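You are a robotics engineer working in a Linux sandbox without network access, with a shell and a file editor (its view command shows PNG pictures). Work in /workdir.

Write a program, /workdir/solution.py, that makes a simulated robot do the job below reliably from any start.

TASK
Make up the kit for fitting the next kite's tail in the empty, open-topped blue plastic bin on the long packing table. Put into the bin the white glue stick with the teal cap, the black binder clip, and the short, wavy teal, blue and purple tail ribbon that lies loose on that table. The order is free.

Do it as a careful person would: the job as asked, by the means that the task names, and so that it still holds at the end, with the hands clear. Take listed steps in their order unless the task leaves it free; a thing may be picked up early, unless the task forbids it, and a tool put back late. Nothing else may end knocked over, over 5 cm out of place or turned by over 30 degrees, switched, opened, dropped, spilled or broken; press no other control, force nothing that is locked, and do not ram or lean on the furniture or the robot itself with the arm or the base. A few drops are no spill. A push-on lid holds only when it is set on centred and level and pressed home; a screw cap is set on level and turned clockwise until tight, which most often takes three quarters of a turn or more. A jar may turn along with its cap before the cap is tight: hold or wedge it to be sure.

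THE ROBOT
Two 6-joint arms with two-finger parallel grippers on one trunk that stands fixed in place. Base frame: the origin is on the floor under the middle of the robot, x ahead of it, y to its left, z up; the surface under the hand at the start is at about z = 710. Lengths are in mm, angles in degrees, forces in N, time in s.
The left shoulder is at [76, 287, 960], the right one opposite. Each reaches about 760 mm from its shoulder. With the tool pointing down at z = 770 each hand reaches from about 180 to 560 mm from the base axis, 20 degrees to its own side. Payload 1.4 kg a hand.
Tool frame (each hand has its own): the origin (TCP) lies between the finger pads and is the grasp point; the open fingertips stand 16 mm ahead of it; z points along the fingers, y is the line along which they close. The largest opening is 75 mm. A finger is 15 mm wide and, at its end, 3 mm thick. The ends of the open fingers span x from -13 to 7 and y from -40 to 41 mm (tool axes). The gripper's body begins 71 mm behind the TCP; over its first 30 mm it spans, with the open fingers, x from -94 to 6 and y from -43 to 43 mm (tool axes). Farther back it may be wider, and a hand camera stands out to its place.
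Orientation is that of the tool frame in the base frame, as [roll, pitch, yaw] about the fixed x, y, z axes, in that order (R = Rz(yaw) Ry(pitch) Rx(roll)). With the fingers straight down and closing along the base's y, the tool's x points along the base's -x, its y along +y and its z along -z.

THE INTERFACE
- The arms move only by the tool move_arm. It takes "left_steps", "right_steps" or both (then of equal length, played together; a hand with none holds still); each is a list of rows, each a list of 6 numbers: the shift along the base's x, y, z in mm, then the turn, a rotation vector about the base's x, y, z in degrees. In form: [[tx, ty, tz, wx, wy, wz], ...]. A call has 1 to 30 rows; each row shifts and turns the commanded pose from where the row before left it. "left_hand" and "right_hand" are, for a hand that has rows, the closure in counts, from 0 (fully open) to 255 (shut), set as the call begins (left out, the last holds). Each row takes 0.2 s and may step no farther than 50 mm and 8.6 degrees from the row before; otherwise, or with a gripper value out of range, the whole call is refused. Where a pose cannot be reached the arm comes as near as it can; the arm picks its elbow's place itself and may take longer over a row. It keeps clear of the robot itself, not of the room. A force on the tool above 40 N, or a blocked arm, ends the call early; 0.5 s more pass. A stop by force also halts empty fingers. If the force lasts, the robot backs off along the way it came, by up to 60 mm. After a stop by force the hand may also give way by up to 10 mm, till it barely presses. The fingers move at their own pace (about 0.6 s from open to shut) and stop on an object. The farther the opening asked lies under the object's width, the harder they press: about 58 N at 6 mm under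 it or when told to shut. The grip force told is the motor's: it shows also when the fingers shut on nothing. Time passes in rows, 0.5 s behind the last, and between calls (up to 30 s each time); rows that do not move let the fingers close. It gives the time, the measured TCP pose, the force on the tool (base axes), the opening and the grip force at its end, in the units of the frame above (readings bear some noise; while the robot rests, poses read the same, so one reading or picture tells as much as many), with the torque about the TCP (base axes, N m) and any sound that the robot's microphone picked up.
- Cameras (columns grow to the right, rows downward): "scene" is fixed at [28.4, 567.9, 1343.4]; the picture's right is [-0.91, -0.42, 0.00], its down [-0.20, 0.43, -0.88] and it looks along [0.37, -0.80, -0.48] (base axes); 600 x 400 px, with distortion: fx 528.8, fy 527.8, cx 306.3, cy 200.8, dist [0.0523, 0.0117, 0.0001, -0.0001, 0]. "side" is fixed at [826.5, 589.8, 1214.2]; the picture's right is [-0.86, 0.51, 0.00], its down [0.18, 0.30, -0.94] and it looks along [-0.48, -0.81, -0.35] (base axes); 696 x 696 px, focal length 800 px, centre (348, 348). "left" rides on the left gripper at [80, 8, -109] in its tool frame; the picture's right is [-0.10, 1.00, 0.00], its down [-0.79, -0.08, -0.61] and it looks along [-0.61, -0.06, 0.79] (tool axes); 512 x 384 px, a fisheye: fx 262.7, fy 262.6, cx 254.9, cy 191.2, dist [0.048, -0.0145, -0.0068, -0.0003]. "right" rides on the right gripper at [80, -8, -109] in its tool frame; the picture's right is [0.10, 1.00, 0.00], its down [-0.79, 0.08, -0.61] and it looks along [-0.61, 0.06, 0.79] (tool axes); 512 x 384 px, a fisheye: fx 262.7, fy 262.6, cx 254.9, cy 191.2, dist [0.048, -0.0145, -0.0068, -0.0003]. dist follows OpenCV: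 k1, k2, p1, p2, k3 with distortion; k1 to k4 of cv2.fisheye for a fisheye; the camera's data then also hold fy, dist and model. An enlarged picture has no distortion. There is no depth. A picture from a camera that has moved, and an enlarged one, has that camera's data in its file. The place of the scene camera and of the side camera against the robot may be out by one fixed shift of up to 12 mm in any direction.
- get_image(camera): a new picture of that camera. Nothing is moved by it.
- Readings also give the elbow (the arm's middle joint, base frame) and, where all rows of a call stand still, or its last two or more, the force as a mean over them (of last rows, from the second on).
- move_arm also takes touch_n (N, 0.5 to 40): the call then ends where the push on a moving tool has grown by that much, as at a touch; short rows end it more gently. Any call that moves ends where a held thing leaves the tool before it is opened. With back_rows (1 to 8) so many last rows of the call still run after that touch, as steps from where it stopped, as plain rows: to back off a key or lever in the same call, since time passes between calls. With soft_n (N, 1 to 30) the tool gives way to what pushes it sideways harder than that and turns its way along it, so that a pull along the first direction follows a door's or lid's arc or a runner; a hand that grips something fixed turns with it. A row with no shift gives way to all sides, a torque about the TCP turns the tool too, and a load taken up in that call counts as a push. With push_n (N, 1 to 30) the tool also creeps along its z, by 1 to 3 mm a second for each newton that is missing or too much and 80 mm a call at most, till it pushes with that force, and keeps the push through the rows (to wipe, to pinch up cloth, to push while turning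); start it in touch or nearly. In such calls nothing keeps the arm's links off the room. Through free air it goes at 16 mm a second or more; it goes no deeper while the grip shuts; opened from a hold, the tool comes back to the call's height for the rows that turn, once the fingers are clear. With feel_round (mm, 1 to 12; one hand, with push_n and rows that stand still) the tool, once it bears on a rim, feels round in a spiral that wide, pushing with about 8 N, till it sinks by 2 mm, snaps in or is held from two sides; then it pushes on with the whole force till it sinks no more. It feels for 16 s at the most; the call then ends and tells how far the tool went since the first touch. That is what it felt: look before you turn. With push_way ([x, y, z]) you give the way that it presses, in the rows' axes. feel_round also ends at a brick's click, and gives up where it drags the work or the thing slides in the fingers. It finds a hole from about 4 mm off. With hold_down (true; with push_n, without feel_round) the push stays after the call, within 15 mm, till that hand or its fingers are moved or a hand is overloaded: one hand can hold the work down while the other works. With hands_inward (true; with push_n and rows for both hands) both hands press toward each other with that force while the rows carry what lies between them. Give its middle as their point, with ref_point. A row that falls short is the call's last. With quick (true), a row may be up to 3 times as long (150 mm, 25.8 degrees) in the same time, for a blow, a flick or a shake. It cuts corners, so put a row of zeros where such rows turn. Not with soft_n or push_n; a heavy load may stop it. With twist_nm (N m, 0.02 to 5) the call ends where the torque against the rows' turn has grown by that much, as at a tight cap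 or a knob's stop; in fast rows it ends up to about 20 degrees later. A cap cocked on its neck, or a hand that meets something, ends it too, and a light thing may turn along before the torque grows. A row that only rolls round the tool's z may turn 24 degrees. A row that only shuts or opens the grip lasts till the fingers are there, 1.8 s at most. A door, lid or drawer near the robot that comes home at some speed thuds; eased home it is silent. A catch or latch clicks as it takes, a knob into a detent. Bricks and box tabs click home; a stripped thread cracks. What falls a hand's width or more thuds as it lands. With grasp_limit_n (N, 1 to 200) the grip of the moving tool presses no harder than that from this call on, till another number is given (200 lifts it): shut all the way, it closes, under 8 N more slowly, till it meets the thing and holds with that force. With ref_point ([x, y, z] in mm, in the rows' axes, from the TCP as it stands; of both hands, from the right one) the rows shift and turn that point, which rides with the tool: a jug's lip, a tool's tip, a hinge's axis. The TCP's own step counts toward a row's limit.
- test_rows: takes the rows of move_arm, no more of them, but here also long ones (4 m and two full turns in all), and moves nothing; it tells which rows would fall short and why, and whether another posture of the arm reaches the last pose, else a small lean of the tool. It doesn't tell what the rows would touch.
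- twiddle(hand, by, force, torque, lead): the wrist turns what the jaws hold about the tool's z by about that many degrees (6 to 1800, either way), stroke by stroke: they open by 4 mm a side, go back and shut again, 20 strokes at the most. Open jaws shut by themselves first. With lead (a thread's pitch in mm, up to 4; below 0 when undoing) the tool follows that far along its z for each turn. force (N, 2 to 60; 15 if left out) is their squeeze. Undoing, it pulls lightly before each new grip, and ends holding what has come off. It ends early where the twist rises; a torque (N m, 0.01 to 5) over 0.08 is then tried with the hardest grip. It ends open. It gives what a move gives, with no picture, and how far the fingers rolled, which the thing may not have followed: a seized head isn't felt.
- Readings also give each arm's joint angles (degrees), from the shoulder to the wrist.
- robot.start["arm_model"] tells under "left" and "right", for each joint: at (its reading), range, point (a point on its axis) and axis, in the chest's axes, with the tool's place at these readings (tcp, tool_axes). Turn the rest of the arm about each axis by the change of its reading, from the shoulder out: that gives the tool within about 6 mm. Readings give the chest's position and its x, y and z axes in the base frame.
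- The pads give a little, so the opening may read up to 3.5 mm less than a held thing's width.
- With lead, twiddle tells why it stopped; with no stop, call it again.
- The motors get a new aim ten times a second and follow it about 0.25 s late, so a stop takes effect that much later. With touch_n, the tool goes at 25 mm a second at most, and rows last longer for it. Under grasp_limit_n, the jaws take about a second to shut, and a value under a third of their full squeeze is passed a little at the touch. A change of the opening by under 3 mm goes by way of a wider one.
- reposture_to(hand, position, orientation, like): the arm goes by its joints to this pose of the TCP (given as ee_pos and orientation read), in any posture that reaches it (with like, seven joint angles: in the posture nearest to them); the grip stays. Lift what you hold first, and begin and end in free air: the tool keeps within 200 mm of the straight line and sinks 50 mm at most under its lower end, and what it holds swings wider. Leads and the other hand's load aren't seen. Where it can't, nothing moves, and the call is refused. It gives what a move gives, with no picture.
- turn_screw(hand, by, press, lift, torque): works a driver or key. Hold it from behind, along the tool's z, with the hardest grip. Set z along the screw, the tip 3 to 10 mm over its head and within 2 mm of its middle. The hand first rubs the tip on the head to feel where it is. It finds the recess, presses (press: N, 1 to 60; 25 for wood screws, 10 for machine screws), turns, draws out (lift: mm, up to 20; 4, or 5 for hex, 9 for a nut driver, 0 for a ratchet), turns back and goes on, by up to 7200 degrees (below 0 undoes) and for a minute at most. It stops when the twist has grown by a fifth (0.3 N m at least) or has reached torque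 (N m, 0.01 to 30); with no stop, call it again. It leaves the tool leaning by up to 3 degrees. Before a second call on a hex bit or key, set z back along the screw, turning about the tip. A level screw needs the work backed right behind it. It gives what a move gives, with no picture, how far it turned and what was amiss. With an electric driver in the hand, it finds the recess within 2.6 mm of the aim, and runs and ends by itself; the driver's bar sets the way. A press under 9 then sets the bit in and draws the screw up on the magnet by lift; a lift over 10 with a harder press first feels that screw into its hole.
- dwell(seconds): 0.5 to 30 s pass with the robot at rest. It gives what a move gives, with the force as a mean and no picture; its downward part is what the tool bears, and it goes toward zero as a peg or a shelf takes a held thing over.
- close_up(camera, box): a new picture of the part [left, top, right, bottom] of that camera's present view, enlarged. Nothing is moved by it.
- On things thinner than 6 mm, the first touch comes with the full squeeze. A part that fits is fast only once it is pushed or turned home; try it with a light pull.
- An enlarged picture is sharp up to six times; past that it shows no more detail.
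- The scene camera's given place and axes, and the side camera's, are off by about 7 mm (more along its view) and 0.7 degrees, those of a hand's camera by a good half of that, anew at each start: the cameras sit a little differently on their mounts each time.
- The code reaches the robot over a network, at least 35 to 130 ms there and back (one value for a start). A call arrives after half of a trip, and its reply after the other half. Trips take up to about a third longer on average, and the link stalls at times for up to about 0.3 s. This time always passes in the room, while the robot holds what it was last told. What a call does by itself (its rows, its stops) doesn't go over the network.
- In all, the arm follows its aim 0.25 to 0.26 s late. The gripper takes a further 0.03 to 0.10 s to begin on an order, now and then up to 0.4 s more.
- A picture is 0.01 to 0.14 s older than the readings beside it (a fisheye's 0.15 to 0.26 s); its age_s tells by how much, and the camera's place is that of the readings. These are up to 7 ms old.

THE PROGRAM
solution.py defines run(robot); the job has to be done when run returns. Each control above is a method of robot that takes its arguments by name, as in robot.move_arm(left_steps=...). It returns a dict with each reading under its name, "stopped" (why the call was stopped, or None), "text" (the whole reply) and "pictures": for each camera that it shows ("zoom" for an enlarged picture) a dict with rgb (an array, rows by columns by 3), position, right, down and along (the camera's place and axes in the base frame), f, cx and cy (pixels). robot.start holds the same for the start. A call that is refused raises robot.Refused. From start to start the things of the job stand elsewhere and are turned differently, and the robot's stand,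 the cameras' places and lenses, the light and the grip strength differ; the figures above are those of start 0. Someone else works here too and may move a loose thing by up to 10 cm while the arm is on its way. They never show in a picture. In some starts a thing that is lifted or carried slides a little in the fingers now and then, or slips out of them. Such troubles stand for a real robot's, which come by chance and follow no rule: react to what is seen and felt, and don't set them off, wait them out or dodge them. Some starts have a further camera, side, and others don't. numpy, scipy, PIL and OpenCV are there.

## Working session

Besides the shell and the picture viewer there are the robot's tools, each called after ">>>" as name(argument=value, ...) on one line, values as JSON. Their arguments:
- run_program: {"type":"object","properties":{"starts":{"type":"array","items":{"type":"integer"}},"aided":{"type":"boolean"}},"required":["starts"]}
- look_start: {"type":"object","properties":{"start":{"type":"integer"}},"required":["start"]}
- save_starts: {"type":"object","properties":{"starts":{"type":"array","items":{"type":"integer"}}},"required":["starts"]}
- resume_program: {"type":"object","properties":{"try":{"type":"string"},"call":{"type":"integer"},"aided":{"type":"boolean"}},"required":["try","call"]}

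Start 0 reads:
t: 0.0
left_ee_pos: [249.1, 114.3, 1026.1]
left_orientation: [179.9, 0.4, 179.9]
left_contact_force: [1.3, -0.8, -0.3]
left_moment: [0.01, 0.03, 0.0]
left_finger_gap: 75.1
left_grasp_force: 0.1
left_joint angles: [38.8, 6.2, 0.0, 87.5, 86.0, 90.3, 38.6]
left_elbow: [99.2, 273.2, 1219.4]
right_ee_pos: [298.3, -146.3, 1026.3]
right_orientation: [179.7, -0.2, -179.7]
right_contact_force: [-0.3, -0.2, -0.7]
right_moment: [0.02, 0.02, -0.03]
right_finger_gap: 74.6
right_grasp_force: 0.1
right_joint angles: [28.4, 11.8, 0.0, 81.0, 87.2, 89.6, 28.1]
right_elbow: [123.0, -265.4, 1219.6]
chest position: [-0.2, 0.1, 960.0]
chest axes: [[1.0, 0.0004, 0.0], [-0.0004, 1.0, 0.0], [0.0, 0.0, 1.0]]
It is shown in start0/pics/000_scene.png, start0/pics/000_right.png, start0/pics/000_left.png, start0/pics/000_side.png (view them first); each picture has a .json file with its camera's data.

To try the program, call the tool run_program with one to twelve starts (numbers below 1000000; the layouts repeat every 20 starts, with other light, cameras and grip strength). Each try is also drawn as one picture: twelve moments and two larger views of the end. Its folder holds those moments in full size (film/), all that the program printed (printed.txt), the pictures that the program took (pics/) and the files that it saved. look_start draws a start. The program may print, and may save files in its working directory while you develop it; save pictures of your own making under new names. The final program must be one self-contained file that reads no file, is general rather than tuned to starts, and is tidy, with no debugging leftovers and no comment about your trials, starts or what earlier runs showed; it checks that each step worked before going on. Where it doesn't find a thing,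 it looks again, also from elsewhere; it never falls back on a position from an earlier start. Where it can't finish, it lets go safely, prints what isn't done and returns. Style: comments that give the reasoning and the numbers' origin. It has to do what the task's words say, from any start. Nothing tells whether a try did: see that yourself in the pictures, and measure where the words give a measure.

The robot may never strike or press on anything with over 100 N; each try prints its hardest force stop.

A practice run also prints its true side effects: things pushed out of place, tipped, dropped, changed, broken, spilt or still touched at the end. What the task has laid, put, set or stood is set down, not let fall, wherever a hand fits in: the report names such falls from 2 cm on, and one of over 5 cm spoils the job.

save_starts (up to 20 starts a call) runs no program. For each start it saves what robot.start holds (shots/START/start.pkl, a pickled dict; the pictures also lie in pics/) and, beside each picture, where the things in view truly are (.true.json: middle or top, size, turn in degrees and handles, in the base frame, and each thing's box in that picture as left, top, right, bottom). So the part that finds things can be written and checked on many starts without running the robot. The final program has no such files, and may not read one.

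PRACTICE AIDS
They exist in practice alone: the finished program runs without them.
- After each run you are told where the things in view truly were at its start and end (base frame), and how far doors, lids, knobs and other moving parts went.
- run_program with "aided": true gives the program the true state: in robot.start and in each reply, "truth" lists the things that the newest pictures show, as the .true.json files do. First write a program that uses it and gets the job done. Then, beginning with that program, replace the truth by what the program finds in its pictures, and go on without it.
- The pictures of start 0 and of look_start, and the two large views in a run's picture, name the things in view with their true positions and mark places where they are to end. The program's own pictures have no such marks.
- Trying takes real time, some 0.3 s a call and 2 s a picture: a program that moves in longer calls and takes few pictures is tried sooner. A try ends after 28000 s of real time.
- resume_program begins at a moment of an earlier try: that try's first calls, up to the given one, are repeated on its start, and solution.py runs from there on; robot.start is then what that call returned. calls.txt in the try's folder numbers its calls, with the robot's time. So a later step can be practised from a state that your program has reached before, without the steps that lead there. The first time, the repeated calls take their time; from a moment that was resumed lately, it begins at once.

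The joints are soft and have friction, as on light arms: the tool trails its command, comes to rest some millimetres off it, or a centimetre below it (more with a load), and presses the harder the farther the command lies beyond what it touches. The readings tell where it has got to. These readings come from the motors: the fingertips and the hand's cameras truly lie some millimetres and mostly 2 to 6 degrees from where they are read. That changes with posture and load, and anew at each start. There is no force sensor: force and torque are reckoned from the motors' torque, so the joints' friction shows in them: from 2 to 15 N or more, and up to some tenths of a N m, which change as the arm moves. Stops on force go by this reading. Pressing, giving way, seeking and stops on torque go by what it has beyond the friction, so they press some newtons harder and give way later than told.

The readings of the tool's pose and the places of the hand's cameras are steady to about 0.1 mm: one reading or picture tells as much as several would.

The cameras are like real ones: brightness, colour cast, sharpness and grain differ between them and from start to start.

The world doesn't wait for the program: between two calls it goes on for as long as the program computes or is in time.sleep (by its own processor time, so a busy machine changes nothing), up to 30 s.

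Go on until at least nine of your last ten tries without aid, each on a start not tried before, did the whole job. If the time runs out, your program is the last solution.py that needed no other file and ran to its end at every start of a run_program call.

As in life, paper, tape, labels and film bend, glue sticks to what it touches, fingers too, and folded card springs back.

```bash
cd /workdir; ls -laR . | head -50; cat start0/pics/*.json; nproc; free -g; python3 -c "import cv2, scipy, numpy, sys; print(cv2.__version__, scipy.__version__, numpy.__version__, sys.version)"; pip list 2>/dev/null
```

```text
.:
total 16
drwxr-xr-x  4 agent agent 4096 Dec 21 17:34 .
drwxr-xr-x 22 root  root  4096 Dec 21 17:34 ..
drwxr-xr-x  2 agent agent 4096 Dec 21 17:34 pics
drwxr-xr-x  3 agent agent 4096 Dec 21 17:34 start0

./pics:
total 8
drwxr-xr-x 2 agent agent 4096 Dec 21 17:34 .
drwxr-xr-x 4 agent agent 4096 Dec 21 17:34 ..

./start0:
total 12
drwxr-xr-x 3 agent agent 4096 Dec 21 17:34 .
drwxr-xr-x 4 agent agent 4096 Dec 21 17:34 ..
drwxr-xr-x 2 agent agent 4096 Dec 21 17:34 pics

./start0/pics:
total 1548
drwxr-xr-x 2 agent agent   4096 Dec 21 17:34 .
drwxr-xr-x 3 agent agent   4096 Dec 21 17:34 ..
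-rw-r--r-- 1 agent agent    273 Jan  1  1970 000_left.json
-rw-r--r-- 1 agent agent 258074 Jan  1  1970 000_left.png
-rw-r--r-- 1 agent agent    272 Jan  1  1970 000_right.json
-rw-r--r-- 1 agent agent 267921 Jan  1  1970 000_right.png
-rw-r--r-- 1 agent agent    273 Jan  1  1970 000_scene.json
-rw-r--r-- 1 agent agent 320058 Jan  1  1970 000_scene.png
-rw-r--r-- 1 agent agent    192 Jan  1  1970 000_side.json
-rw-r--r-- 1 agent agent 700456 Jan  1  1970 000_side.png
{"position": [167.9, 122.6, 1134.7], "right": [0.099, 0.9951, 0.0023], "down": [0.7825, -0.0793, 0.6177], "along": [0.6148, -0.0593, -0.7865], "f": 262.7, "cx": 254.9, "cy": 191.2, "fy": 262.6, "dist": [0.048, -0.0145, -0.0068, -0.0003], "model": "fisheye", "age_s": 0.194}{"position": [217.9, -156.1, 1136.3], "right": [-0.1039, 0.9946, 0.0069], "down": [0.7885, 0.0781, 0.61], "along": [0.6062, 0.0688, -0.7924], "f": 262.7, "cx": 254.9, "cy": 191.2, "fy": 262.6, "dist": [0.048, -0.0145, -0.0068, -0.0003], "model": "fisheye", "age_s": 0.192}{"position": [28.4, 567.9, 1343.4], "right": [-0.9063, -0.4226, 0.0], "down": [-0.2023, 0.4339, -0.8779], "along": [0.371, -0.7957, -0.4788], "f": 528.8, "cx": 306.3, "cy": 200.8, "fy": 527.8, "dist": [0.0523, 0.0117, 0.0001, -0.0001, 0], "model": "radial", "age_s": 0.103}{"position": [826.5, 589.8, 1214.2], "right": [-0.861, 0.5086, 0.0], "down": [0.177, 0.2997, -0.9375], "along": [-0.4768, -0.8072, -0.348], "f": 800.5, "cx": 348.0, "cy": 348.0, "age_s": 0.08}2
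               total        used        free      shared  buff/cache   available
Mem:               3           0           3           0           0           3
Swap:              0           0           0
4.12.0 1.16.1 2.3.5 3.13.15 (main, Aug  5 2026, 12:25:43) [GCC 15.3.0]
```

View /workdir/start0/pics/000_scene.png

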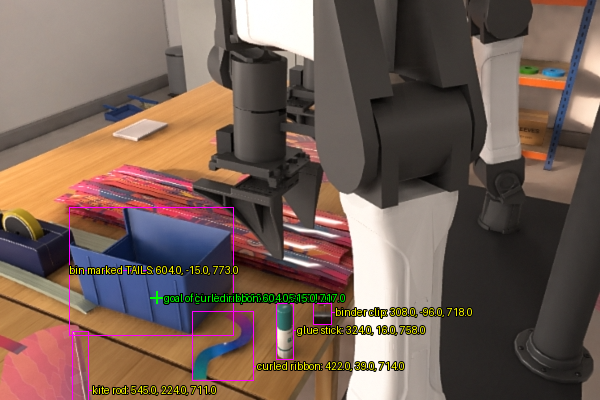

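View /workdir/start0/pics/000_right.png

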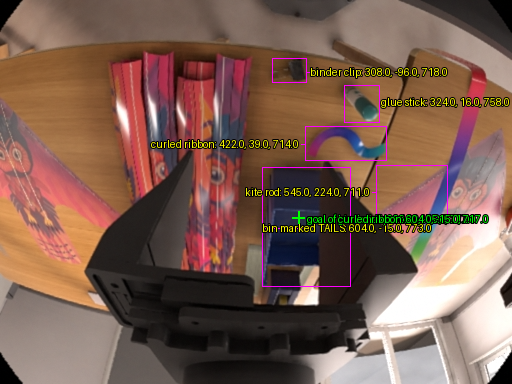

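View /workdir/start0/pics/000_left.png

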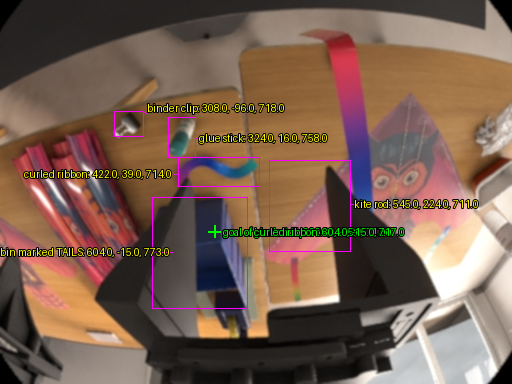

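View /workdir/start0/pics/000_side.png

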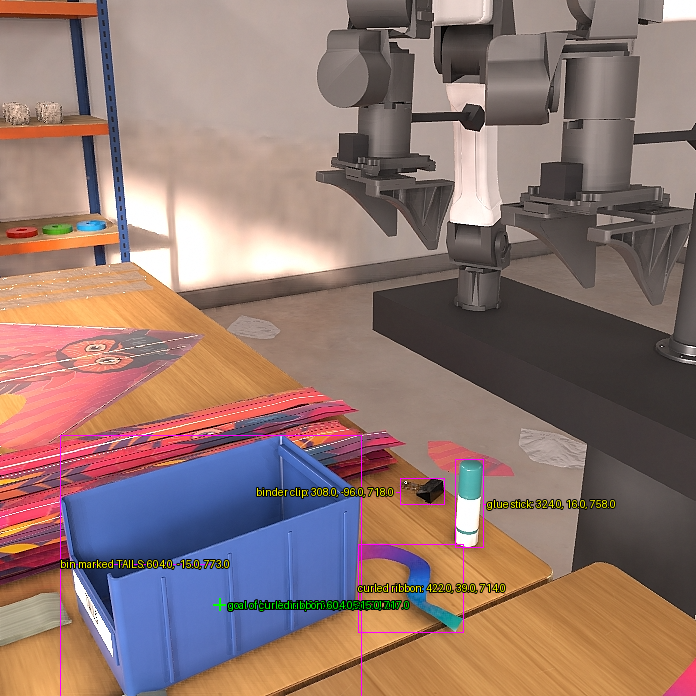

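>>> save_starts(starts=[0,1,2,3,4,5,6,7,8,9,10,11,12,13,14,15,16,17,18,19])

```text
shots/0: start.pkl, pics/000_scene.true.json, pics/000_right.true.json, pics/000_left.true.json, pics/000_side.true.json
shots/1: start.pkl, pics/000_scene.true.json, pics/000_right.true.json, pics/000_left.true.json, pics/000_side.true.json
shots/2: start.pkl, pics/000_scene.true.json, pics/000_right.true.json, pics/000_left.true.json, pics/000_side.true.json
shots/3: start.pkl, pics/000_scene.true.json, pics/000_right.true.json, pics/000_left.true.json, pics/000_side.true.json
shots/4: start.pkl, pics/000_scene.true.json, pics/000_right.true.json, pics/000_left.true.json, pics/000_side.true.json
shots/5: start.pkl, pics/000_scene.true.json, pics/000_right.true.json, pics/000_left.true.json, pics/000_side.true.json
shots/6: start.pkl, pics/000_scene.true.json, pics/000_right.true.json, pics/000_left.true.json, pics/000_side.true.json
shots/7: start.pkl, pics/000_scene.true.json, pics/000_right.true.json, pics/000_left.true.json, pics/000_side.true.json
shots/8: start.pkl, pics/000_scene.true.json, pics/000_right.true.json, pics/000_left.true.json, pics/000_side.true.json
shots/9: start.pkl, pics/000_scene.true.json, pics/000_right.true.json, pics/000_left.true.json, pics/000_side.true.json
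shots/10: start.pkl, pics/000_scene.true.json, pics/000_right.true.json, pics/000_left.true.json, pics/000_side.true.json
shots/11: start.pkl, pics/000_scene.true.json, pics/000_right.true.json, pics/000_left.true.json, pics/000_side.true.json
shots/12: start.pkl, pics/000_scene.true.json, pics/000_right.true.json, pics/000_left.true.json, pics/000_side.true.json
shots/13: start.pkl, pics/000_scene.true.json, pics/000_right.true.json, pics/000_left.true.json, pics/000_side.true.json
shots/14: start.pkl, pics/000_scene.true.json, pics/000_right.true.json, pics/000_left.true.json, pics/000_side.true.json
shots/15: start.pkl, pics/000_scene.true.json, pics/000_right.true.json, pics/000_left.true.json, pics/000_side.true.json
shots/16: start.pkl, pics/000_scene.true.json, pics/000_right.true.json, pics/000_left.true.json, pics/000_side.true.json
shots/17: start.pkl, pics/000_scene.true.json, pics/000_right.true.json, pics/000_left.true.json, pics/000_side.true.json
shots/18: start.pkl, pics/000_scene.true.json, pics/000_right.true.json, pics/000_left.true.json, pics/000_side.true.json
shots/19: start.pkl, pics/000_scene.true.json, pics/000_right.true.json, pics/000_left.true.json, pics/000_side.true.json
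```

```bash
cd /workdir; ls shots/0 shots/0/pics; cat shots/0/pics/000_scene.true.json; echo; cat shots/0/pics/000_left.true.json; python3 -c "
import pickle
s=pickle.load(open('shots/0/start.pkl','rb'))
for k,v in s.items():
    if k=='pictures':
        for c,p in v.items(): print(c,{a:(b if a!='rgb' else b.shape) for a,b in p.items()})
    else: print(k,v)
"
```

```text
shots/0:
pics
start.pkl

shots/0/pics:
000_left.json
000_left.png
000_left.true.json
000_right.json
000_right.png
000_right.true.json
000_scene.json
000_scene.png
000_scene.true.json
000_side.json
000_side.png
000_side.true.json
{"time_s": 0.0, "things": [{"name": "glue stick", "centre": [324.0, 16.0, 758.0], "size": [25.0, 24.0, 97.0], "yaw": -91.0, "tilt": 0, "foot_top_z": [710.0, 807.0], "box": [276, 303, 293, 359]}, {"name": "bin marked TAILS", "centre": [604.0, -15.0, 773.0], "size": [150.0, 235.0, 125.0], "yaw": 93.0, "tilt": 0, "foot_top_z": [710.0, 836.0], "handles": [[718.0, -9.0, 775.0]], "box": [69, 207, 233, 335]}, {"name": "binder clip", "centre": [308.0, -96.0, 718.0], "size": [32.0, 53.0, 17.0], "yaw": -156.0, "tilt": 0, "foot_top_z": [710.0, 727.0], "box": [313, 303, 331, 324]}, {"name": "curled ribbon", "centre": [422.0, 39.0, 714.0], "corners": [[408.0, 117.0, 710.0], [417.0, -24.0, 715.0], [459.0, -34.0, 710.0], [426.0, 128.0, 710.0]], "top_z": 720.0, "box": [192, 311, 253, 380]}, {"name": "kite rod", "centre": [545.0, 224.0, 711.0], "corners": [[420.0, 319.0, 711.0], [670.0, 128.0, 711.0], [670.0, 128.0, 711.0], [420.0, 319.0, 711.0]], "top_z": 711.0, "box": [72, 331, 88, 404]}]}
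{"time_s": 0.0, "things": [{"name": "glue stick", "centre": [324.0, 16.0, 758.0], "size": [25.0, 24.0, 97.0], "yaw": -91.0, "tilt": 0, "foot_top_z": [710.0, 807.0], "box": [168, 117, 195, 157]}, {"name": "bin marked TAILS", "centre": [604.0, -15.0, 773.0], "size": [150.0, 235.0, 125.0], "yaw": 93.0, "tilt": 0, "foot_top_z": [710.0, 836.0], "handles": [[718.0, -9.0, 775.0]], "box": [152, 197, 247, 308]}, {"name": "binder clip", "centre": [308.0, -96.0, 718.0], "size": [32.0, 53.0, 17.0], "yaw": -156.0, "tilt": 0, "foot_top_z": [710.0, 727.0], "box": [114, 111, 143, 136]}, {"name": "curled ribbon", "centre": [422.0, 39.0, 714.0], "corners": [[408.0, 117.0, 710.0], [417.0, -24.0, 715.0], [459.0, -34.0, 710.0], [426.0, 128.0, 710.0]], "top_z": 720.0, "box": [178, 157, 259, 186]}, {"name": "kite rod", "centre": [545.0, 224.0, 711.0], "corners": [[420.0, 319.0, 711.0], [670.0, 128.0, 711.0], [670.0, 128.0, 711.0], [420.0, 319.0, 711.0]], "top_z": 711.0, "box": [269, 160, 350, 251]}]}stopped None
text t: 0.0
left_ee_pos: [249.1, 114.3, 1026.1]
left_orientation: [179.9, 0.4, 179.9]
left_contact_force: [1.3, -0.8, -0.3]
left_moment: [0.01, 0.03, 0.0]
left_finger_gap: 75.1
left_grasp_force: 0.1
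left_joint angles: [38.8, 6.2, 0.0, 87.5, 86.0, 90.3, 38.6]
left_elbow: [99.2, 273.2, 1219.4]
right_ee_pos: [298.3, -146.3, 1026.3]
right_orientation: [179.7, -0.2, -179.7]
right_contact_force: [-0.3, -0.2, -0.7]
right_moment: [0.02, 0.02, -0.03]
right_finger_gap: 74.6
right_grasp_force: 0.1
right_joint angles: [28.4, 11.8, 0.0, 81.0, 87.2, 89.6, 28.1]
right_elbow: [123.0, -265.4, 1219.6]
chest position: [-0.2, 0.1, 960.0]
chest axes: [[1.0, 0.0004, 0.0], [-0.0004, 1.0, 0.0], [0.0, 0.0, 1.0]]
t 0.0
left_ee_pos [249.1, 114.3, 1026.1]
left_orientation [179.9, 0.4, 179.9]
left_contact_force [1.3, -0.8, -0.3]
left_moment [0.01, 0.03, 0.0]
left_finger_gap 75.1
left_grasp_force 0.1
left_joint angles [38.8, 6.2, 0.0, 87.5, 86.0, 90.3, 38.6]
left_elbow [99.2, 273.2, 1219.4]
right_ee_pos [298.3, -146.3, 1026.3]
right_orientation [179.7, -0.2, -179.7]
right_contact_force [-0.3, -0.2, -0.7]
right_moment [0.02, 0.02, -0.03]
right_finger_gap 74.6
right_grasp_force 0.1
right_joint angles [28.4, 11.8, 0.0, 81.0, 87.2, 89.6, 28.1]
right_elbow [123.0, -265.4, 1219.6]
chest position [-0.2, 0.1, 960.0]
chest axes [[1.0, 0.0004, 0.0], [-0.0004, 1.0, 0.0], [0.0, 0.0, 1.0]]
scene {'position': array([  28.4,  567.9, 1343.4]), 'right': array([-0.9063, -0.4226,  0.    ]), 'down': array([-0.2023,  0.4339, -0.8779]), 'along': array([ 0.371 , -0.7957, -0.4788]), 'f': 528.8, 'cx': 306.3, 'cy': 200.8, 'fy': 527.8, 'dist': array([ 0.0523,  0.0117,  0.0001, -0.0001,  0.    ]), 'model': 'radial', 'age_s': 0.103, 'rgb': (400, 600, 3)}
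right {'position': array([ 217.9, -156.1, 1136.3]), 'right': array([-0.1039,  0.9946,  0.0069]), 'down': array([0.7885, 0.0781, 0.61  ]), 'along': array([ 0.6062,  0.0688, -0.7924]), 'f': 262.7, 'cx': 254.9, 'cy': 191.2, 'fy': 262.6, 'dist': array([ 0.048 , -0.0145, -0.0068, -0.0003]), 'model': 'fisheye', 'age_s': 0.192, 'rgb': (384, 512, 3)}
left {'position': array([ 167.9,  122.6, 1134.7]), 'right': array([0.099 , 0.9951, 0.0023]), 'down': array([ 0.7825, -0.0793,  0.6177]), 'along': array([ 0.6148, -0.0593, -0.7865]), 'f': 262.7, 'cx': 254.9, 'cy': 191.2, 'fy': 262.6, 'dist': array([ 0.048 , -0.0145, -0.0068, -0.0003]), 'model': 'fisheye', 'age_s': 0.194, 'rgb': (384, 512, 3)}
side {'position': array([ 826.5,  589.8, 1214.2]), 'right': array([-0.861 ,  0.5086,  0.    ]), 'down': array([ 0.177 ,  0.2997, -0.9375]), 'along': array([-0.4768, -0.8072, -0.348 ]), 'f': 800.5, 'cx': 348.0, 'cy': 348.0, 'age_s': 0.08, 'rgb': (696, 696, 3)}
arm_model {'left': {'at': [38.76, 6.19, 0.0, 87.47, 86.04, 90.31, 38.62], 'range': [[-148.0, 173.0], [-88.0, 118.0], [0.0, 0.0], [2.0, 175.0], [-88.0, 88.0], [2.0, 178.0], [-118.0, 118.0]], 'point': [[60.0, 300.0, -40.9], [75.6, 287.5, 0.0], [75.6, 287.5, 0.0], [97.8, 269.6, 262.5], [291.4, 114.1, 306.7], [322.5, 89.2, 232.9], [292.0, 114.0, 197.4]], 'axis': [[0.0, 0.0, -1.0], [0.6261, 0.7797, 0.0], [0.0, 0.0, 0.0], [0.6261, 0.7797, 0.0], [0.6261, 0.7797, 0.0], [0.7797, -0.6261, 0.0052], [-0.0074, -0.0009, 1.0]], 'slides': [False, False, False, False, False, False, False], 'tcp': [249.0, 114.2, 66.1], 'tool_axes': [[-1.0, 0.0025, -0.0074], [0.0025, 1.0, 0.0009], [0.0074, 0.0009, -1.0]]}, 'right': {'at': [28.39, 11.76, 0.0, 81.01, 87.22, 89.63, 28.1], 'range': [[-148.0, 173.0], [-88.0, 118.0], [0.0, 0.0], [2.0, 175.0], [-88.0, 88.0], [2.0, 178.0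], [-118.0, 118.0]], 'point': [[60.0, -300.0, -40.9], [77.6, -290.5, 0.0], [77.6, -290.5, 0.0], [124.9, -264.9, 258.5], [342.8, -147.1, 306.5], [377.5, -128.4, 232.6], [342.7, -146.9, 197.2]], 'axis': [[0.0, 0.0, 1.0], [-0.4755, 0.8797, 0.0], [0.0, 0.0, 0.0], [-0.4755, 0.8797, 0.0], [-0.4755, 0.8797, 0.0], [-0.8797, -0.4755, -0.0002], [-0.0029, 0.0058, -1.0]], 'slides': [False, False, False, False, False, False, False], 'tcp': [298.3, -146.4, 66.4], 'tool_axes': [[-1.0, -0.0051, 0.0029], [-0.005, 1.0, 0.0058], [-0.0029, 0.0058, -1.0]]}}
```

```bash
cd /workdir; cat > summ.py <<'E'
import pickle, json, sys, glob
for i in map(int, sys.argv[1:]):
    s=pickle.load(open(f'shots/{i}/start.pkl','rb'))
    T={}
    for f in glob.glob(f'shots/{i}/pics/*.true.json'):
        for t in json.load(open(f))['things']: T[t['name']]=t
    print(i, 'L',s['left_ee_pos'],s['left_orientation'],'R',s['right_ee_pos'],s['right_orientation'],[k for k in s if isinstance(s[k],dict) and 'rgb' in s[k]], s['chest position'])
    for n,t in sorted(T.items()):
        print('    ',n,{k:v for k,v in t.items() if k not in('name','box')})
E
python3 summ.py $(seq 0 19)
```

```text
0 L [249.1, 114.3, 1026.1] [179.9, 0.4, 179.9] R [298.3, -146.3, 1026.3] [179.7, -0.2, -179.7] [] [-0.2, 0.1, 960.0]
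     bin marked TAILS {'centre': [604.0, -15.0, 773.0], 'size': [150.0, 235.0, 125.0], 'yaw': 93.0, 'tilt': 0, 'foot_top_z': [710.0, 836.0], 'handles': [[718.0, -9.0, 775.0]]}
     binder clip {'centre': [308.0, -96.0, 718.0], 'size': [32.0, 53.0, 17.0], 'yaw': -156.0, 'tilt': 0, 'foot_top_z': [710.0, 727.0]}
     curled ribbon {'centre': [422.0, 39.0, 714.0], 'corners': [[408.0, 117.0, 710.0], [417.0, -24.0, 715.0], [459.0, -34.0, 710.0], [426.0, 128.0, 710.0]], 'top_z': 720.0}
     glue stick {'centre': [324.0, 16.0, 758.0], 'size': [25.0, 24.0, 97.0], 'yaw': -91.0, 'tilt': 0, 'foot_top_z': [710.0, 807.0]}
     kite rod {'centre': [545.0, 224.0, 711.0], 'corners': [[420.0, 319.0, 711.0], [670.0, 128.0, 711.0], [670.0, 128.0, 711.0], [420.0, 319.0, 711.0]], 'top_z': 711.0}
1 L [303.6, 302.3, 1026.0] [179.7, -0.7, -180.0] R [293.1, -157.3, 1026.3] [179.6, -0.2, -179.7] [] [0.0, -0.1, 960.2]
     bin marked TAILS {'centre': [600.0, -83.0, 772.0], 'size': [150.0, 235.0, 125.0], 'yaw': 81.0, 'tilt': 0, 'foot_top_z': [710.0, 835.0], 'handles': [[713.0, -100.0, 775.0]]}
     binder clip {'centre': [392.0, -148.0, 718.0], 'size': [32.0, 53.0, 17.0], 'yaw': 146.0, 'tilt': 0, 'foot_top_z': [710.0, 727.0]}
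     crumpled tissue {'centre': [388.0, 612.0, 717.0], 'corners': [[343.0, 611.0, 714.0], [410.0, 581.0, 717.0], [414.0, 629.0, 721.0], [361.0, 639.0, 716.0]], 'top_z': 731.0}
     curled ribbon {'centre': [422.0, -11.0, 714.0], 'corners': [[408.0, 67.0, 710.0], [417.0, -74.0, 715.0], [459.0, -84.0, 710.0], [426.0, 78.0, 710.0]], 'top_z': 720.0}
     glue stick {'centre': [301.0, -31.0, 758.0], 'size': [25.0, 24.0, 97.0], 'yaw': -37.0, 'tilt': 0, 'foot_top_z': [710.0, 807.0]}
     kite rod {'centre': [545.0, 174.0, 711.0], 'corners': [[420.0, 269.0, 711.0], [670.0, 78.0, 711.0], [670.0, 78.0, 711.0], [420.0, 269.0, 711.0]], 'top_z': 711.0}
     long rainbow tail {'centre': [496.0, 290.0, 695.0], 'corners': [[199.0, 245.0, 674.0], [213.0, 194.0, 530.0], [918.0, 362.0, 710.0], [908.0, 407.0, 710.0]], 'top_z': 714.0}
2 L [253.3, 104.6, 1028.0] [-178.7, 1.0, 179.8] R [254.2, -101.7, 1026.8] [179.8, 0.4, 180.0] [] [0.0, -0.1, 960.0]
     bin marked TAILS {'centre': [554.0, -16.0, 773.0], 'size': [150.0, 235.0, 125.0], 'yaw': 93.0, 'tilt': 0, 'foot_top_z': [710.0, 836.0], 'handles': [[668.0, -9.0, 775.0]]}
     binder clip {'centre': [246.0, -31.0, 718.0], 'size': [32.0, 53.0, 17.0], 'yaw': 99.0, 'tilt': 1, 'foot_top_z': [710.0, 727.0]}
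     curled ribbon {'centre': [372.0, 39.0, 714.0], 'corners': [[358.0, 117.0, 710.0], [367.0, -24.0, 715.0], [409.0, -35.0, 710.0], [376.0, 127.0, 710.0]], 'top_z': 720.0}
     glue stick {'centre': [316.0, 1.0, 758.0], 'size': [25.0, 24.0, 97.0], 'yaw': 108.0, 'tilt': 0, 'foot_top_z': [710.0, 807.0]}
     kite rod {'centre': [495.0, 223.0, 711.0], 'corners': [[370.0, 319.0, 711.0], [620.0, 128.0, 711.0], [620.0, 128.0, 711.0], [370.0, 319.0, 711.0]], 'top_z': 711.0}
     long rainbow tail {'centre': [446.0, 340.0, 695.0], 'corners': [[149.0, 295.0, 674.0], [163.0, 244.0, 530.0], [868.0, 412.0, 710.0], [858.0, 457.0, 710.0]], 'top_z': 714.0}
3 L [289.4, 164.8, 1026.4] [-179.6, 0.0, 180.0] R [397.7, -301.0, 884.4] [-179.6, 0.1, -179.7] [] [-0.0, -0.0, 960.1]
     bin marked TAILS {'centre': [604.0, 34.0, 773.0], 'size': [150.0, 235.0, 125.0], 'yaw': 93.0, 'tilt': 0, 'foot_top_z': [710.0, 836.0], 'handles': [[718.0, 41.0, 775.0]]}
     binder clip {'centre': [354.0, -12.0, 718.0], 'size': [32.0, 53.0, 17.0], 'yaw': 96.0, 'tilt': 0, 'foot_top_z': [710.0, 727.0]}
     curled ribbon {'centre': [422.0, 89.0, 714.0], 'corners': [[408.0, 167.0, 710.0], [417.0, 26.0, 715.0], [459.0, 15.0, 710.0], [426.0, 177.0, 710.0]], 'top_z': 720.0}
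     glue stick {'centre': [339.0, 145.0, 758.0], 'size': [25.0, 24.0, 97.0], 'yaw': 145.0, 'tilt': 0, 'foot_top_z': [710.0, 807.0]}
     kite rod {'centre': [553.0, -510.0, 711.0], 'corners': [[434.0, -613.0, 711.0], [434.0, -613.0, 711.0], [672.0, -407.0, 711.0], [672.0, -407.0, 711.0]], 'top_z': 711.0}
     packed kite {'centre': [645.0, -131.0, 746.0], 'corners': [[300.0, -110.0, 743.0], [300.0, -152.0, 743.0], [990.0, -156.0, 744.0], [990.0, -107.0, 743.0]], 'top_z': 750.0}
4 L [246.2, 115.4, 1026.2] [-179.5, -0.2, 179.8] R [248.8, -115.0, 1026.3] [-180.0, 0.4, -180.0] [] [0.1, 0.0, 960.1]
     bin marked TAILS {'centre': [663.0, -7.0, 773.0], 'size': [150.0, 235.0, 125.0], 'yaw': 92.0, 'tilt': 0, 'foot_top_z': [710.0, 835.0], 'handles': [[778.0, -3.0, 775.0]]}
     binder clip {'centre': [358.0, -46.0, 718.0], 'size': [32.0, 53.0, 17.0], 'yaw': -93.0, 'tilt': 0, 'foot_top_z': [710.0, 727.0]}
     curled ribbon {'centre': [472.0, 39.0, 714.0], 'corners': [[458.0, 117.0, 710.0], [467.0, -24.0, 715.0], [509.0, -34.0, 710.0], [476.0, 128.0, 710.0]], 'top_z': 720.0}
     glue stick {'centre': [390.0, 28.0, 758.0], 'size': [25.0, 24.0, 97.0], 'yaw': 129.0, 'tilt': 0, 'foot_top_z': [710.0, 807.0]}
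5 L [311.9, 243.6, 1026.3] [179.7, 0.3, 179.9] R [263.0, -68.8, 1025.3] [179.4, 0.1, -179.8] [] [0.1, 0.2, 959.8]
     bin marked TAILS {'centre': [604.0, 34.0, 773.0], 'size': [150.0, 235.0, 125.0], 'yaw': 93.0, 'tilt': 0, 'foot_top_z': [710.0, 836.0], 'handles': [[718.0, 41.0, 775.0]]}
     binder clip {'centre': [357.0, 18.0, 718.0], 'size': [32.0, 53.0, 17.0], 'yaw': -45.0, 'tilt': 0, 'foot_top_z': [710.0, 727.0]}
     curled ribbon {'centre': [422.0, 89.0, 714.0], 'corners': [[408.0, 167.0, 710.0], [417.0, 26.0, 715.0], [459.0, 15.0, 710.0], [426.0, 177.0, 710.0]], 'top_z': 720.0}
     glue stick {'centre': [302.0, 148.0, 758.0], 'size': [25.0, 24.0, 97.0], 'yaw': 96.0, 'tilt': 0, 'foot_top_z': [710.0, 807.0]}
     kite rod {'centre': [497.0, 476.0, 711.0], 'corners': [[319.0, 470.0, 711.0], [319.0, 470.0, 711.0], [675.0, 481.0, 711.0], [675.0, 481.0, 711.0]], 'top_z': 711.0}
     long rainbow tail {'centre': [496.0, 390.0, 695.0], 'corners': [[199.0, 345.0, 674.0], [213.0, 294.0, 530.0], [918.0, 462.0, 710.0], [908.0, 507.0, 710.0]], 'top_z': 714.0}
6 L [247.3, 117.1, 1025.7] [179.8, 0.2, 179.7] R [254.7, -100.0, 1026.7] [179.8, 0.4, -179.9] [] [0.0, -0.1, 959.9]
     bin marked TAILS {'centre': [554.0, -16.0, 773.0], 'size': [150.0, 235.0, 125.0], 'yaw': 93.0, 'tilt': 0, 'foot_top_z': [710.0, 836.0], 'handles': [[668.0, -9.0, 775.0]]}
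     binder clip {'centre': [299.0, -65.0, 718.0], 'size': [32.0, 53.0, 17.0], 'yaw': 175.0, 'tilt': 0, 'foot_top_z': [710.0, 727.0]}
     curled ribbon {'centre': [372.0, 39.0, 714.0], 'corners': [[358.0, 117.0, 710.0], [367.0, -24.0, 715.0], [409.0, -35.0, 710.0], [376.0, 127.0, 710.0]], 'top_z': 720.0}
     glue stick {'centre': [283.0, 16.0, 758.0], 'size': [25.0, 24.0, 97.0], 'yaw': 102.0, 'tilt': 0, 'foot_top_z': [710.0, 807.0]}
     kite rod {'centre': [495.0, 223.0, 711.0], 'corners': [[370.0, 319.0, 711.0], [620.0, 128.0, 711.0], [620.0, 128.0, 711.0], [370.0, 319.0, 711.0]], 'top_z': 711.0}
     long rainbow tail {'centre': [446.0, 340.0, 695.0], 'corners': [[149.0, 295.0, 674.0], [163.0, 244.0, 530.0], [868.0, 412.0, 710.0], [858.0, 457.0, 710.0]], 'top_z': 714.0}
7 L [305.8, 299.8, 1025.6] [-179.6, 0.1, -180.0] R [300.5, -146.0, 1026.2] [-179.6, 0.2, -179.8] [] [-0.2, 0.1, 960.1]
     bin marked TAILS {'centre': [604.0, -66.0, 773.0], 'size': [150.0, 235.0, 125.0], 'yaw': 93.0, 'tilt': 0, 'foot_top_z': [710.0, 836.0], 'handles': [[718.0, -59.0, 775.0]]}
     binder clip {'centre': [409.0, -135.0, 718.0], 'size': [32.0, 53.0, 17.0], 'yaw': -27.0, 'tilt': 0, 'foot_top_z': [710.0, 727.0]}
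     crumpled tissue {'centre': [389.0, 612.0, 717.0], 'corners': [[343.0, 611.0, 714.0], [411.0, 581.0, 717.0], [415.0, 628.0, 721.0], [361.0, 638.0, 716.0]], 'top_z': 731.0}
     curled ribbon {'centre': [422.0, -11.0, 714.0], 'corners': [[408.0, 67.0, 710.0], [417.0, -74.0, 715.0], [459.0, -85.0, 710.0], [426.0, 77.0, 710.0]], 'top_z': 720.0}
     glue stick {'centre': [323.0, -8.0, 758.0], 'size': [25.0, 24.0, 97.0], 'yaw': 22.0, 'tilt': 0, 'foot_top_z': [710.0, 807.0]}
     kite rod {'centre': [545.0, 173.0, 711.0], 'corners': [[420.0, 269.0, 711.0], [670.0, 78.0, 711.0], [670.0, 78.0, 711.0], [420.0, 269.0, 711.0]], 'top_z': 711.0}
     long rainbow tail {'centre': [496.0, 290.0, 695.0], 'corners': [[199.0, 245.0, 674.0], [213.0, 194.0, 530.0], [918.0, 362.0, 710.0], [908.0, 407.0, 710.0]], 'top_z': 714.0}
8 L [257.0, 92.8, 1026.2] [179.8, 0.1, 179.8] R [299.5, -155.4, 1029.3] [179.8, 1.2, -179.9] [] [-0.1, 0.1, 960.0]
     bin marked TAILS {'centre': [588.0, -36.0, 772.0], 'size': [150.0, 235.0, 125.0], 'yaw': -90.0, 'tilt': 0, 'foot_top_z': [710.0, 835.0], 'handles': [[474.0, -36.0, 775.0]]}
     binder clip {'centre': [326.0, -62.0, 718.0], 'size': [32.0, 53.0, 17.0], 'yaw': -42.0, 'tilt': 0, 'foot_top_z': [710.0, 727.0]}
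     curled ribbon {'centre': [422.0, 39.0, 714.0], 'corners': [[408.0, 117.0, 710.0], [417.0, -24.0, 715.0], [459.0, -34.0, 710.0], [426.0, 128.0, 710.0]], 'top_z': 720.0}
     glue stick {'centre': [306.0, 30.0, 758.0], 'size': [25.0, 24.0, 97.0], 'yaw': -92.0, 'tilt': 0, 'foot_top_z': [710.0, 807.0]}
     kite rod {'centre': [545.0, 224.0, 711.0], 'corners': [[420.0, 319.0, 711.0], [670.0, 128.0, 711.0], [670.0, 128.0, 711.0], [420.0, 319.0, 711.0]], 'top_z': 711.0}
9 L [294.5, 159.2, 1026.6] [179.8, 0.4, -180.0] R [256.7, -87.1, 1026.5] [179.8, -0.4, -179.7] [] [-0.0, -0.1, 960.0]
     bin marked TAILS {'centre': [604.0, 35.0, 773.0], 'size': [150.0, 235.0, 125.0], 'yaw': 93.0, 'tilt': 0, 'foot_top_z': [710.0, 836.0], 'handles': [[718.0, 41.0, 775.0]]}
     binder clip {'centre': [324.0, -12.0, 718.0], 'size': [32.0, 53.0, 17.0], 'yaw': 107.0, 'tilt': 0, 'foot_top_z': [710.0, 727.0]}
     curled ribbon {'centre': [422.0, 89.0, 714.0], 'corners': [[408.0, 167.0, 710.0], [417.0, 26.0, 715.0], [459.0, 16.0, 710.0], [426.0, 178.0, 710.0]], 'top_z': 720.0}
     glue stick {'centre': [353.0, 100.0, 758.0], 'size': [25.0, 24.0, 97.0], 'yaw': 66.0, 'tilt': 0, 'foot_top_z': [710.0, 807.0]}
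     kite rod {'centre': [545.0, 274.0, 711.0], 'corners': [[420.0, 369.0, 711.0], [670.0, 178.0, 711.0], [670.0, 178.0, 711.0], [420.0, 369.0, 711.0]], 'top_z': 711.0}
     long rainbow tail {'centre': [496.0, 390.0, 695.0], 'corners': [[199.0, 345.0, 674.0], [213.0, 294.0, 530.0], [918.0, 462.0, 710.0], [908.0, 507.0, 710.0]], 'top_z': 714.0}
10 L [290.0, 164.9, 1026.2] [180.0, 0.0, 179.7] R [261.3, -74.7, 1026.1] [179.5, 0.0, -179.9] [] [-0.1, -0.1, 960.0]
     bin marked TAILS {'centre': [509.0, 35.0, 772.0], 'size': [150.0, 235.0, 125.0], 'yaw': -6.0, 'tilt': 0, 'foot_top_z': [710.0, 835.0], 'handles': [[497.0, -79.0, 775.0]]}
     binder clip {'centre': [350.0, -47.0, 718.0], 'size': [32.0, 53.0, 17.0], 'yaw': 162.0, 'tilt': 0, 'foot_top_z': [710.0, 727.0]}
     curled ribbon {'centre': [372.0, 89.0, 714.0], 'corners': [[358.0, 167.0, 710.0], [367.0, 26.0, 715.0], [409.0, 16.0, 710.0], [376.0, 177.0, 710.0]], 'top_z': 720.0}
     glue stick {'centre': [300.0, 98.0, 758.0], 'size': [25.0, 24.0, 97.0], 'yaw': -142.0, 'tilt': 0, 'foot_top_z': [710.0, 807.0]}
     kite rod {'centre': [495.0, 273.0, 711.0], 'corners': [[370.0, 369.0, 711.0], [620.0, 178.0, 711.0], [620.0, 178.0, 711.0], [370.0, 369.0, 711.0]], 'top_z': 711.0}
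     long rainbow tail {'centre': [446.0, 390.0, 695.0], 'corners': [[149.0, 345.0, 674.0], [163.0, 294.0, 530.0], [868.0, 462.0, 710.0], [858.0, 507.0, 710.0]], 'top_z': 714.0}
     packed kite {'centre': [599.0, -130.0, 730.0], 'size': [48.0, 690.0, 8.0], 'yaw': 90.0, 'tilt': 0, 'foot_top_z': [726.0, 734.0]}
11 L [256.3, 96.3, 1026.6] [179.9, 0.4, 179.8] R [297.0, -159.2, 1029.5] [179.7, 1.2, -179.8] [] [-0.1, 0.1, 960.0]
     bin marked TAILS {'centre': [555.0, -52.0, 772.0], 'size': [150.0, 235.0, 125.0], 'yaw': 88.0, 'tilt': 0, 'foot_top_z': [710.0, 835.0], 'handles': [[669.0, -57.0, 775.0]]}
     binder clip {'centre': [375.0, -101.0, 718.0], 'size': [32.0, 53.0, 17.0], 'yaw': 164.0, 'tilt': 0, 'foot_top_z': [710.0, 727.0]}
     curled ribbon {'centre': [372.0, 39.0, 714.0], 'corners': [[358.0, 117.0, 710.0], [367.0, -24.0, 715.0], [409.0, -34.0, 710.0], [376.0, 128.0, 710.0]], 'top_z': 720.0}
     glue stick {'centre': [309.0, 47.0, 758.0], 'size': [25.0, 24.0, 97.0], 'yaw': 140.0, 'tilt': 0, 'foot_top_z': [710.0, 807.0]}
     kite rod {'centre': [495.0, 224.0, 711.0], 'corners': [[370.0, 319.0, 711.0], [620.0, 128.0, 711.0], [620.0, 128.0, 711.0], [370.0, 319.0, 711.0]], 'top_z': 711.0}
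     packed kite {'centre': [638.0, -179.0, 738.0], 'size': [48.0, 690.0, 8.0], 'yaw': 90.0, 'tilt': 0, 'foot_top_z': [734.0, 742.0]}
12 L [255.2, 93.4, 1027.0] [-179.4, -0.1, 179.8] R [299.6, -144.9, 1026.6] [179.5, 0.0, -179.7] [] [0.1, 0.0, 960.0]
     bin marked TAILS {'centre': [604.0, -16.0, 773.0], 'size': [150.0, 235.0, 125.0], 'yaw': 93.0, 'tilt': 0, 'foot_top_z': [710.0, 836.0], 'handles': [[718.0, -9.0, 775.0]]}
     binder clip {'centre': [430.0, -107.0, 718.0], 'size': [32.0, 53.0, 17.0], 'yaw': 135.0, 'tilt': 0, 'foot_top_z': [710.0, 727.0]}
     curled ribbon {'centre': [422.0, 39.0, 714.0], 'corners': [[408.0, 117.0, 710.0], [417.0, -24.0, 715.0], [459.0, -35.0, 710.0], [426.0, 127.0, 710.0]], 'top_z': 720.0}
     glue stick {'centre': [301.0, 9.0, 758.0], 'size': [25.0, 24.0, 97.0], 'yaw': 77.0, 'tilt': 0, 'foot_top_z': [710.0, 807.0]}
     kite rod {'centre': [545.0, 223.0, 711.0], 'corners': [[420.0, 319.0, 711.0], [670.0, 128.0, 711.0], [670.0, 128.0, 711.0], [420.0, 319.0, 711.0]], 'top_z': 711.0}
13 L [298.9, 146.1, 1026.7] [-179.6, -0.1, 179.8] R [260.2, -85.5, 1026.3] [180.0, 0.4, -180.0] [] [-0.0, -0.0, 960.1]
     bin marked TAILS {'centre': [650.0, -9.0, 773.0], 'size': [150.0, 235.0, 125.0], 'yaw': 104.0, 'tilt': 0, 'foot_top_z': [710.0, 836.0], 'handles': [[761.0, 18.0, 775.0]]}
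     binder clip {'centre': [379.0, -25.0, 718.0], 'size': [32.0, 53.0, 17.0], 'yaw': 9.0, 'tilt': 0, 'foot_top_z': [710.0, 727.0]}
     curled ribbon {'centre': [472.0, 39.0, 714.0], 'corners': [[458.0, 117.0, 710.0], [467.0, -24.0, 715.0], [509.0, -35.0, 710.0], [476.0, 127.0, 710.0]], 'top_z': 720.0}
     glue stick {'centre': [384.0, 49.0, 758.0], 'size': [25.0, 24.0, 97.0], 'yaw': -104.0, 'tilt': 0, 'foot_top_z': [710.0, 807.0]}
     kite rod {'centre': [595.0, 223.0, 711.0], 'corners': [[470.0, 319.0, 711.0], [720.0, 128.0, 711.0], [720.0, 128.0, 711.0], [470.0, 319.0, 711.0]], 'top_z': 711.0}
14 L [255.2, 96.2, 1025.4] [179.2, -0.3, 179.9] R [298.2, -150.5, 1026.3] [-179.8, 0.2, -179.6] [] [-0.2, 0.1, 960.0]
     bin marked TAILS {'centre': [554.0, -15.0, 773.0], 'size': [150.0, 235.0, 125.0], 'yaw': 93.0, 'tilt': 0, 'foot_top_z': [710.0, 836.0], 'handles': [[668.0, -9.0, 775.0]]}
     binder clip {'centre': [252.0, -104.0, 718.0], 'size': [32.0, 53.0, 17.0], 'yaw': 94.0, 'tilt': 0, 'foot_top_z': [710.0, 727.0]}
     curled ribbon {'centre': [372.0, 39.0, 714.0], 'corners': [[358.0, 117.0, 710.0], [367.0, -24.0, 715.0], [409.0, -34.0, 710.0], [376.0, 128.0, 710.0]], 'top_z': 720.0}
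     glue stick {'centre': [282.0, 50.0, 758.0], 'size': [25.0, 24.0, 97.0], 'yaw': 93.0, 'tilt': 0, 'foot_top_z': [710.0, 807.0]}
     kite rod {'centre': [495.0, 224.0, 711.0], 'corners': [[370.0, 319.0, 711.0], [620.0, 128.0, 711.0], [620.0, 128.0, 711.0], [370.0, 319.0, 711.0]], 'top_z': 711.0}
     packed kite {'centre': [629.0, -237.0, 738.0], 'size': [48.0, 690.0, 8.0], 'yaw': 90.0, 'tilt': 0, 'foot_top_z': [734.0, 742.0]}
15 L [305.7, 300.0, 1029.2] [179.7, 0.0, 179.4] R [295.0, -162.6, 1029.3] [179.8, 1.1, -180.0] [] [-0.0, -0.1, 960.1]
     bin marked TAILS {'centre': [654.0, -65.0, 773.0], 'size': [150.0, 235.0, 125.0], 'yaw': 93.0, 'tilt': 0, 'foot_top_z': [710.0, 836.0], 'handles': [[768.0, -59.0, 775.0]]}
     binder clip {'centre': [485.0, -123.0, 718.0], 'size': [32.0, 53.0, 17.0], 'yaw': 85.0, 'tilt': 0, 'foot_top_z': [710.0, 727.0]}
     curled ribbon {'centre': [472.0, -11.0, 714.0], 'corners': [[458.0, 67.0, 710.0], [467.0, -74.0, 715.0], [509.0, -84.0, 710.0], [476.0, 78.0, 710.0]], 'top_z': 720.0}
     glue stick {'centre': [406.0, -47.0, 758.0], 'size': [25.0, 24.0, 97.0], 'yaw': 149.0, 'tilt': 0, 'foot_top_z': [710.0, 807.0]}
     kite rod {'centre': [595.0, 174.0, 711.0], 'corners': [[470.0, 269.0, 711.0], [720.0, 78.0, 711.0], [720.0, 78.0, 711.0], [470.0, 269.0, 711.0]], 'top_z': 711.0}
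     long rainbow tail {'centre': [546.0, 290.0, 695.0], 'corners': [[249.0, 245.0, 674.0], [263.0, 194.0, 530.0], [968.0, 362.0, 710.0], [958.0, 407.0, 710.0]], 'top_z': 714.0}
16 L [306.5, 300.1, 1026.7] [-179.6, 0.2, -179.9] R [294.6, -154.1, 1026.4] [179.6, -0.1, -179.7] [] [0.2, 0.1, 959.9]
     bin marked TAILS {'centre': [542.0, -37.0, 773.0], 'size': [150.0, 235.0, 125.0], 'yaw': -84.0, 'tilt': 0, 'foot_top_z': [710.0, 836.0], 'handles': [[428.0, -48.0, 775.0]]}
     binder clip {'centre': [265.0, -123.0, 718.0], 'size': [32.0, 53.0, 17.0], 'yaw': -7.0, 'tilt': 0, 'foot_top_z': [710.0, 727.0]}
     crumpled tissue {'centre': [338.0, 612.0, 717.0], 'corners': [[293.0, 611.0, 714.0], [360.0, 581.0, 717.0], [364.0, 629.0, 721.0], [311.0, 639.0, 716.0]], 'top_z': 731.0}
     curled ribbon {'centre': [372.0, -11.0, 714.0], 'corners': [[358.0, 67.0, 710.0], [367.0, -74.0, 715.0], [409.0, -84.0, 710.0], [376.0, 78.0, 710.0]], 'top_z': 720.0}
     glue stick {'centre': [318.0, -14.0, 758.0], 'size': [25.0, 24.0, 97.0], 'yaw': 123.0, 'tilt': 0, 'foot_top_z': [710.0, 807.0]}
     kite rod {'centre': [495.0, 174.0, 711.0], 'corners': [[370.0, 269.0, 711.0], [620.0, 78.0, 711.0], [620.0, 78.0, 711.0], [370.0, 269.0, 711.0]], 'top_z': 711.0}
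     kite with tails {'centre': [570.0, 379.0, 710.0], 'corners': [[252.0, 370.0, 710.0], [626.0, 63.0, 710.0], [896.0, 389.0, 710.0], [607.0, 699.0, 710.0]], 'top_z': 710.0}
     long rainbow tail {'centre': [446.0, 290.0, 695.0], 'corners': [[149.0, 245.0, 674.0], [163.0, 194.0, 530.0], [868.0, 362.0, 710.0], [858.0, 407.0, 710.0]], 'top_z': 714.0}
     packed kite {'centre': [604.0, -229.0, 714.0], 'size': [48.0, 690.0, 8.0], 'yaw': 90.0, 'tilt': 0, 'foot_top_z': [710.0, 718.0]}
17 L [247.7, 111.7, 1026.3] [-179.6, -0.2, 179.8] R [249.6, -112.3, 1025.7] [-179.7, 0.2, -179.8] [] [-0.1, -0.0, 960.0]
     bin marked TAILS {'centre': [654.0, -65.0, 773.0], 'size': [150.0, 235.0, 125.0], 'yaw': 93.0, 'tilt': 0, 'foot_top_z': [710.0, 836.0], 'handles': [[768.0, -59.0, 775.0]]}
     binder clip {'centre': [452.0, -132.0, 718.0], 'size': [32.0, 53.0, 17.0], 'yaw': -177.0, 'tilt': 0, 'foot_top_z': [710.0, 727.0]}
     curled ribbon {'centre': [472.0, -11.0, 714.0], 'corners': [[458.0, 67.0, 710.0], [467.0, -74.0, 715.0], [509.0, -84.0, 710.0], [476.0, 78.0, 710.0]], 'top_z': 720.0}
     glue stick {'centre': [359.0, 35.0, 758.0], 'size': [25.0, 24.0, 97.0], 'yaw': -140.0, 'tilt': 0, 'foot_top_z': [710.0, 807.0]}
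18 L [290.4, 163.5, 1025.9] [179.3, -0.4, 179.9] R [256.3, -92.8, 1026.7] [179.2, 0.2, -179.9] [] [-0.1, 0.1, 960.0]
     bin marked TAILS {'centre': [606.0, 0.0, 772.0], 'size': [150.0, 235.0, 125.0], 'yaw': 92.0, 'tilt': 0, 'foot_top_z': [710.0, 835.0], 'handles': [[720.0, 4.0, 775.0]]}
     binder clip {'centre': [353.0, 38.0, 718.0], 'size': [32.0, 53.0, 17.0], 'yaw': -16.0, 'tilt': 0, 'foot_top_z': [710.0, 727.0]}
     curled ribbon {'centre': [422.0, 89.0, 714.0], 'corners': [[408.0, 167.0, 710.0], [417.0, 26.0, 715.0], [459.0, 16.0, 710.0], [426.0, 178.0, 710.0]], 'top_z': 720.0}
     glue stick {'centre': [300.0, 32.0, 758.0], 'size': [25.0, 24.0, 97.0], 'yaw': -160.0, 'tilt': 0, 'foot_top_z': [710.0, 807.0]}
     kite rod {'centre': [545.0, 274.0, 711.0], 'corners': [[420.0, 369.0, 711.0], [670.0, 178.0, 711.0], [670.0, 178.0, 711.0], [420.0, 369.0, 711.0]], 'top_z': 711.0}
19 L [279.6, 180.6, 1026.1] [-179.6, -0.2, 179.7] R [254.0, -101.2, 1026.4] [-179.9, 0.2, -179.8] [] [0.1, -0.0, 960.0]
     bin marked TAILS {'centre': [604.0, 34.0, 773.0], 'size': [150.0, 235.0, 125.0], 'yaw': 93.0, 'tilt': 0, 'foot_top_z': [710.0, 836.0], 'handles': [[718.0, 41.0, 775.0]]}
     binder clip {'centre': [387.0, -34.0, 718.0], 'size': [32.0, 53.0, 17.0], 'yaw': 96.0, 'tilt': 0, 'foot_top_z': [710.0, 727.0]}
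     curled ribbon {'centre': [422.0, 89.0, 714.0], 'corners': [[408.0, 167.0, 710.0], [417.0, 26.0, 715.0], [459.0, 15.0, 710.0], [426.0, 177.0, 710.0]], 'top_z': 720.0}
     glue stick {'centre': [292.0, 96.0, 758.0], 'size': [25.0, 24.0, 97.0], 'yaw': 105.0, 'tilt': 0, 'foot_top_z': [710.0, 807.0]}
     kite rod {'centre': [545.0, 273.0, 711.0], 'corners': [[420.0, 369.0, 711.0], [670.0, 178.0, 711.0], [670.0, 178.0, 711.0], [420.0, 369.0, 711.0]], 'top_z': 711.0}
     long rainbow tail {'centre': [496.0, 390.0, 695.0], 'corners': [[199.0, 345.0, 674.0], [213.0, 294.0, 530.0], [918.0, 462.0, 710.0], [908.0, 507.0, 710.0]], 'top_z': 714.0}
```

```bash
cd /workdir; mkdir -p view; cat > mont.py <<'E'
import pickle, sys, numpy as np, cv2
cam=sys.argv[1]; out=sys.argv[2]; cols=int(sys.argv[3])
ims=[]
for i in map(int, sys.argv[4:]):
    s=pickle.load(open(f'shots/{i}/start.pkl','rb'))
    if cam not in s: continue
    im=s[cam]['rgb'][:,:,::-1].copy()
    cv2.putText(im,str(i),(5,25),0,0.9,(0,255,255),2)
    ims.append(im)
while len(ims)%cols: ims.append(np.zeros_like(ims[0]))
cv2.imwrite(out,np.vstack([np.hstack(ims[i:i+cols]) for i in range(0,len(ims),cols)]))
E
python3 mont.py right view/r0.png 3 0 1 2 3 4 5 6 7 8; python3 mont.py left view/l0.png 3 0 1 2 3 4 5 6 7 8;  python3 mont.py scene view/s0.png 3 0 1 2 3 4 5 6 7 8
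```

```text
Traceback (most recent call last):
  File "/workdir/mont.py", line 11, in <module>
    cv2.imwrite(out,np.vstack([np.hstack(ims[i:i+cols]) for i in range(0,len(ims),cols)]))
                    ~~~~~~~~~^^^^^^^^^^^^^^^^^^^^^^^^^^^^^^^^^^^^^^^^^^^^^^^^^^^^^^^^^^^^
ValueError: need at least one array to concatenate
Traceback (most recent call last):
  File "/workdir/mont.py", line 11, in <module>
    cv2.imwrite(out,np.vstack([np.hstack(ims[i:i+cols]) for i in range(0,len(ims),cols)]))
                    ~~~~~~~~~^^^^^^^^^^^^^^^^^^^^^^^^^^^^^^^^^^^^^^^^^^^^^^^^^^^^^^^^^^^^
ValueError: need at least one array to concatenate
Traceback (most recent call last):
  File "/workdir/mont.py", line 11, in <module>
    cv2.imwrite(out,np.vstack([np.hstack(ims[i:i+cols]) for i in range(0,len(ims),cols)]))
                    ~~~~~~~~~^^^^^^^^^^^^^^^^^^^^^^^^^^^^^^^^^^^^^^^^^^^^^^^^^^^^^^^^^^^^
ValueError: need at least one array to concatenate
```

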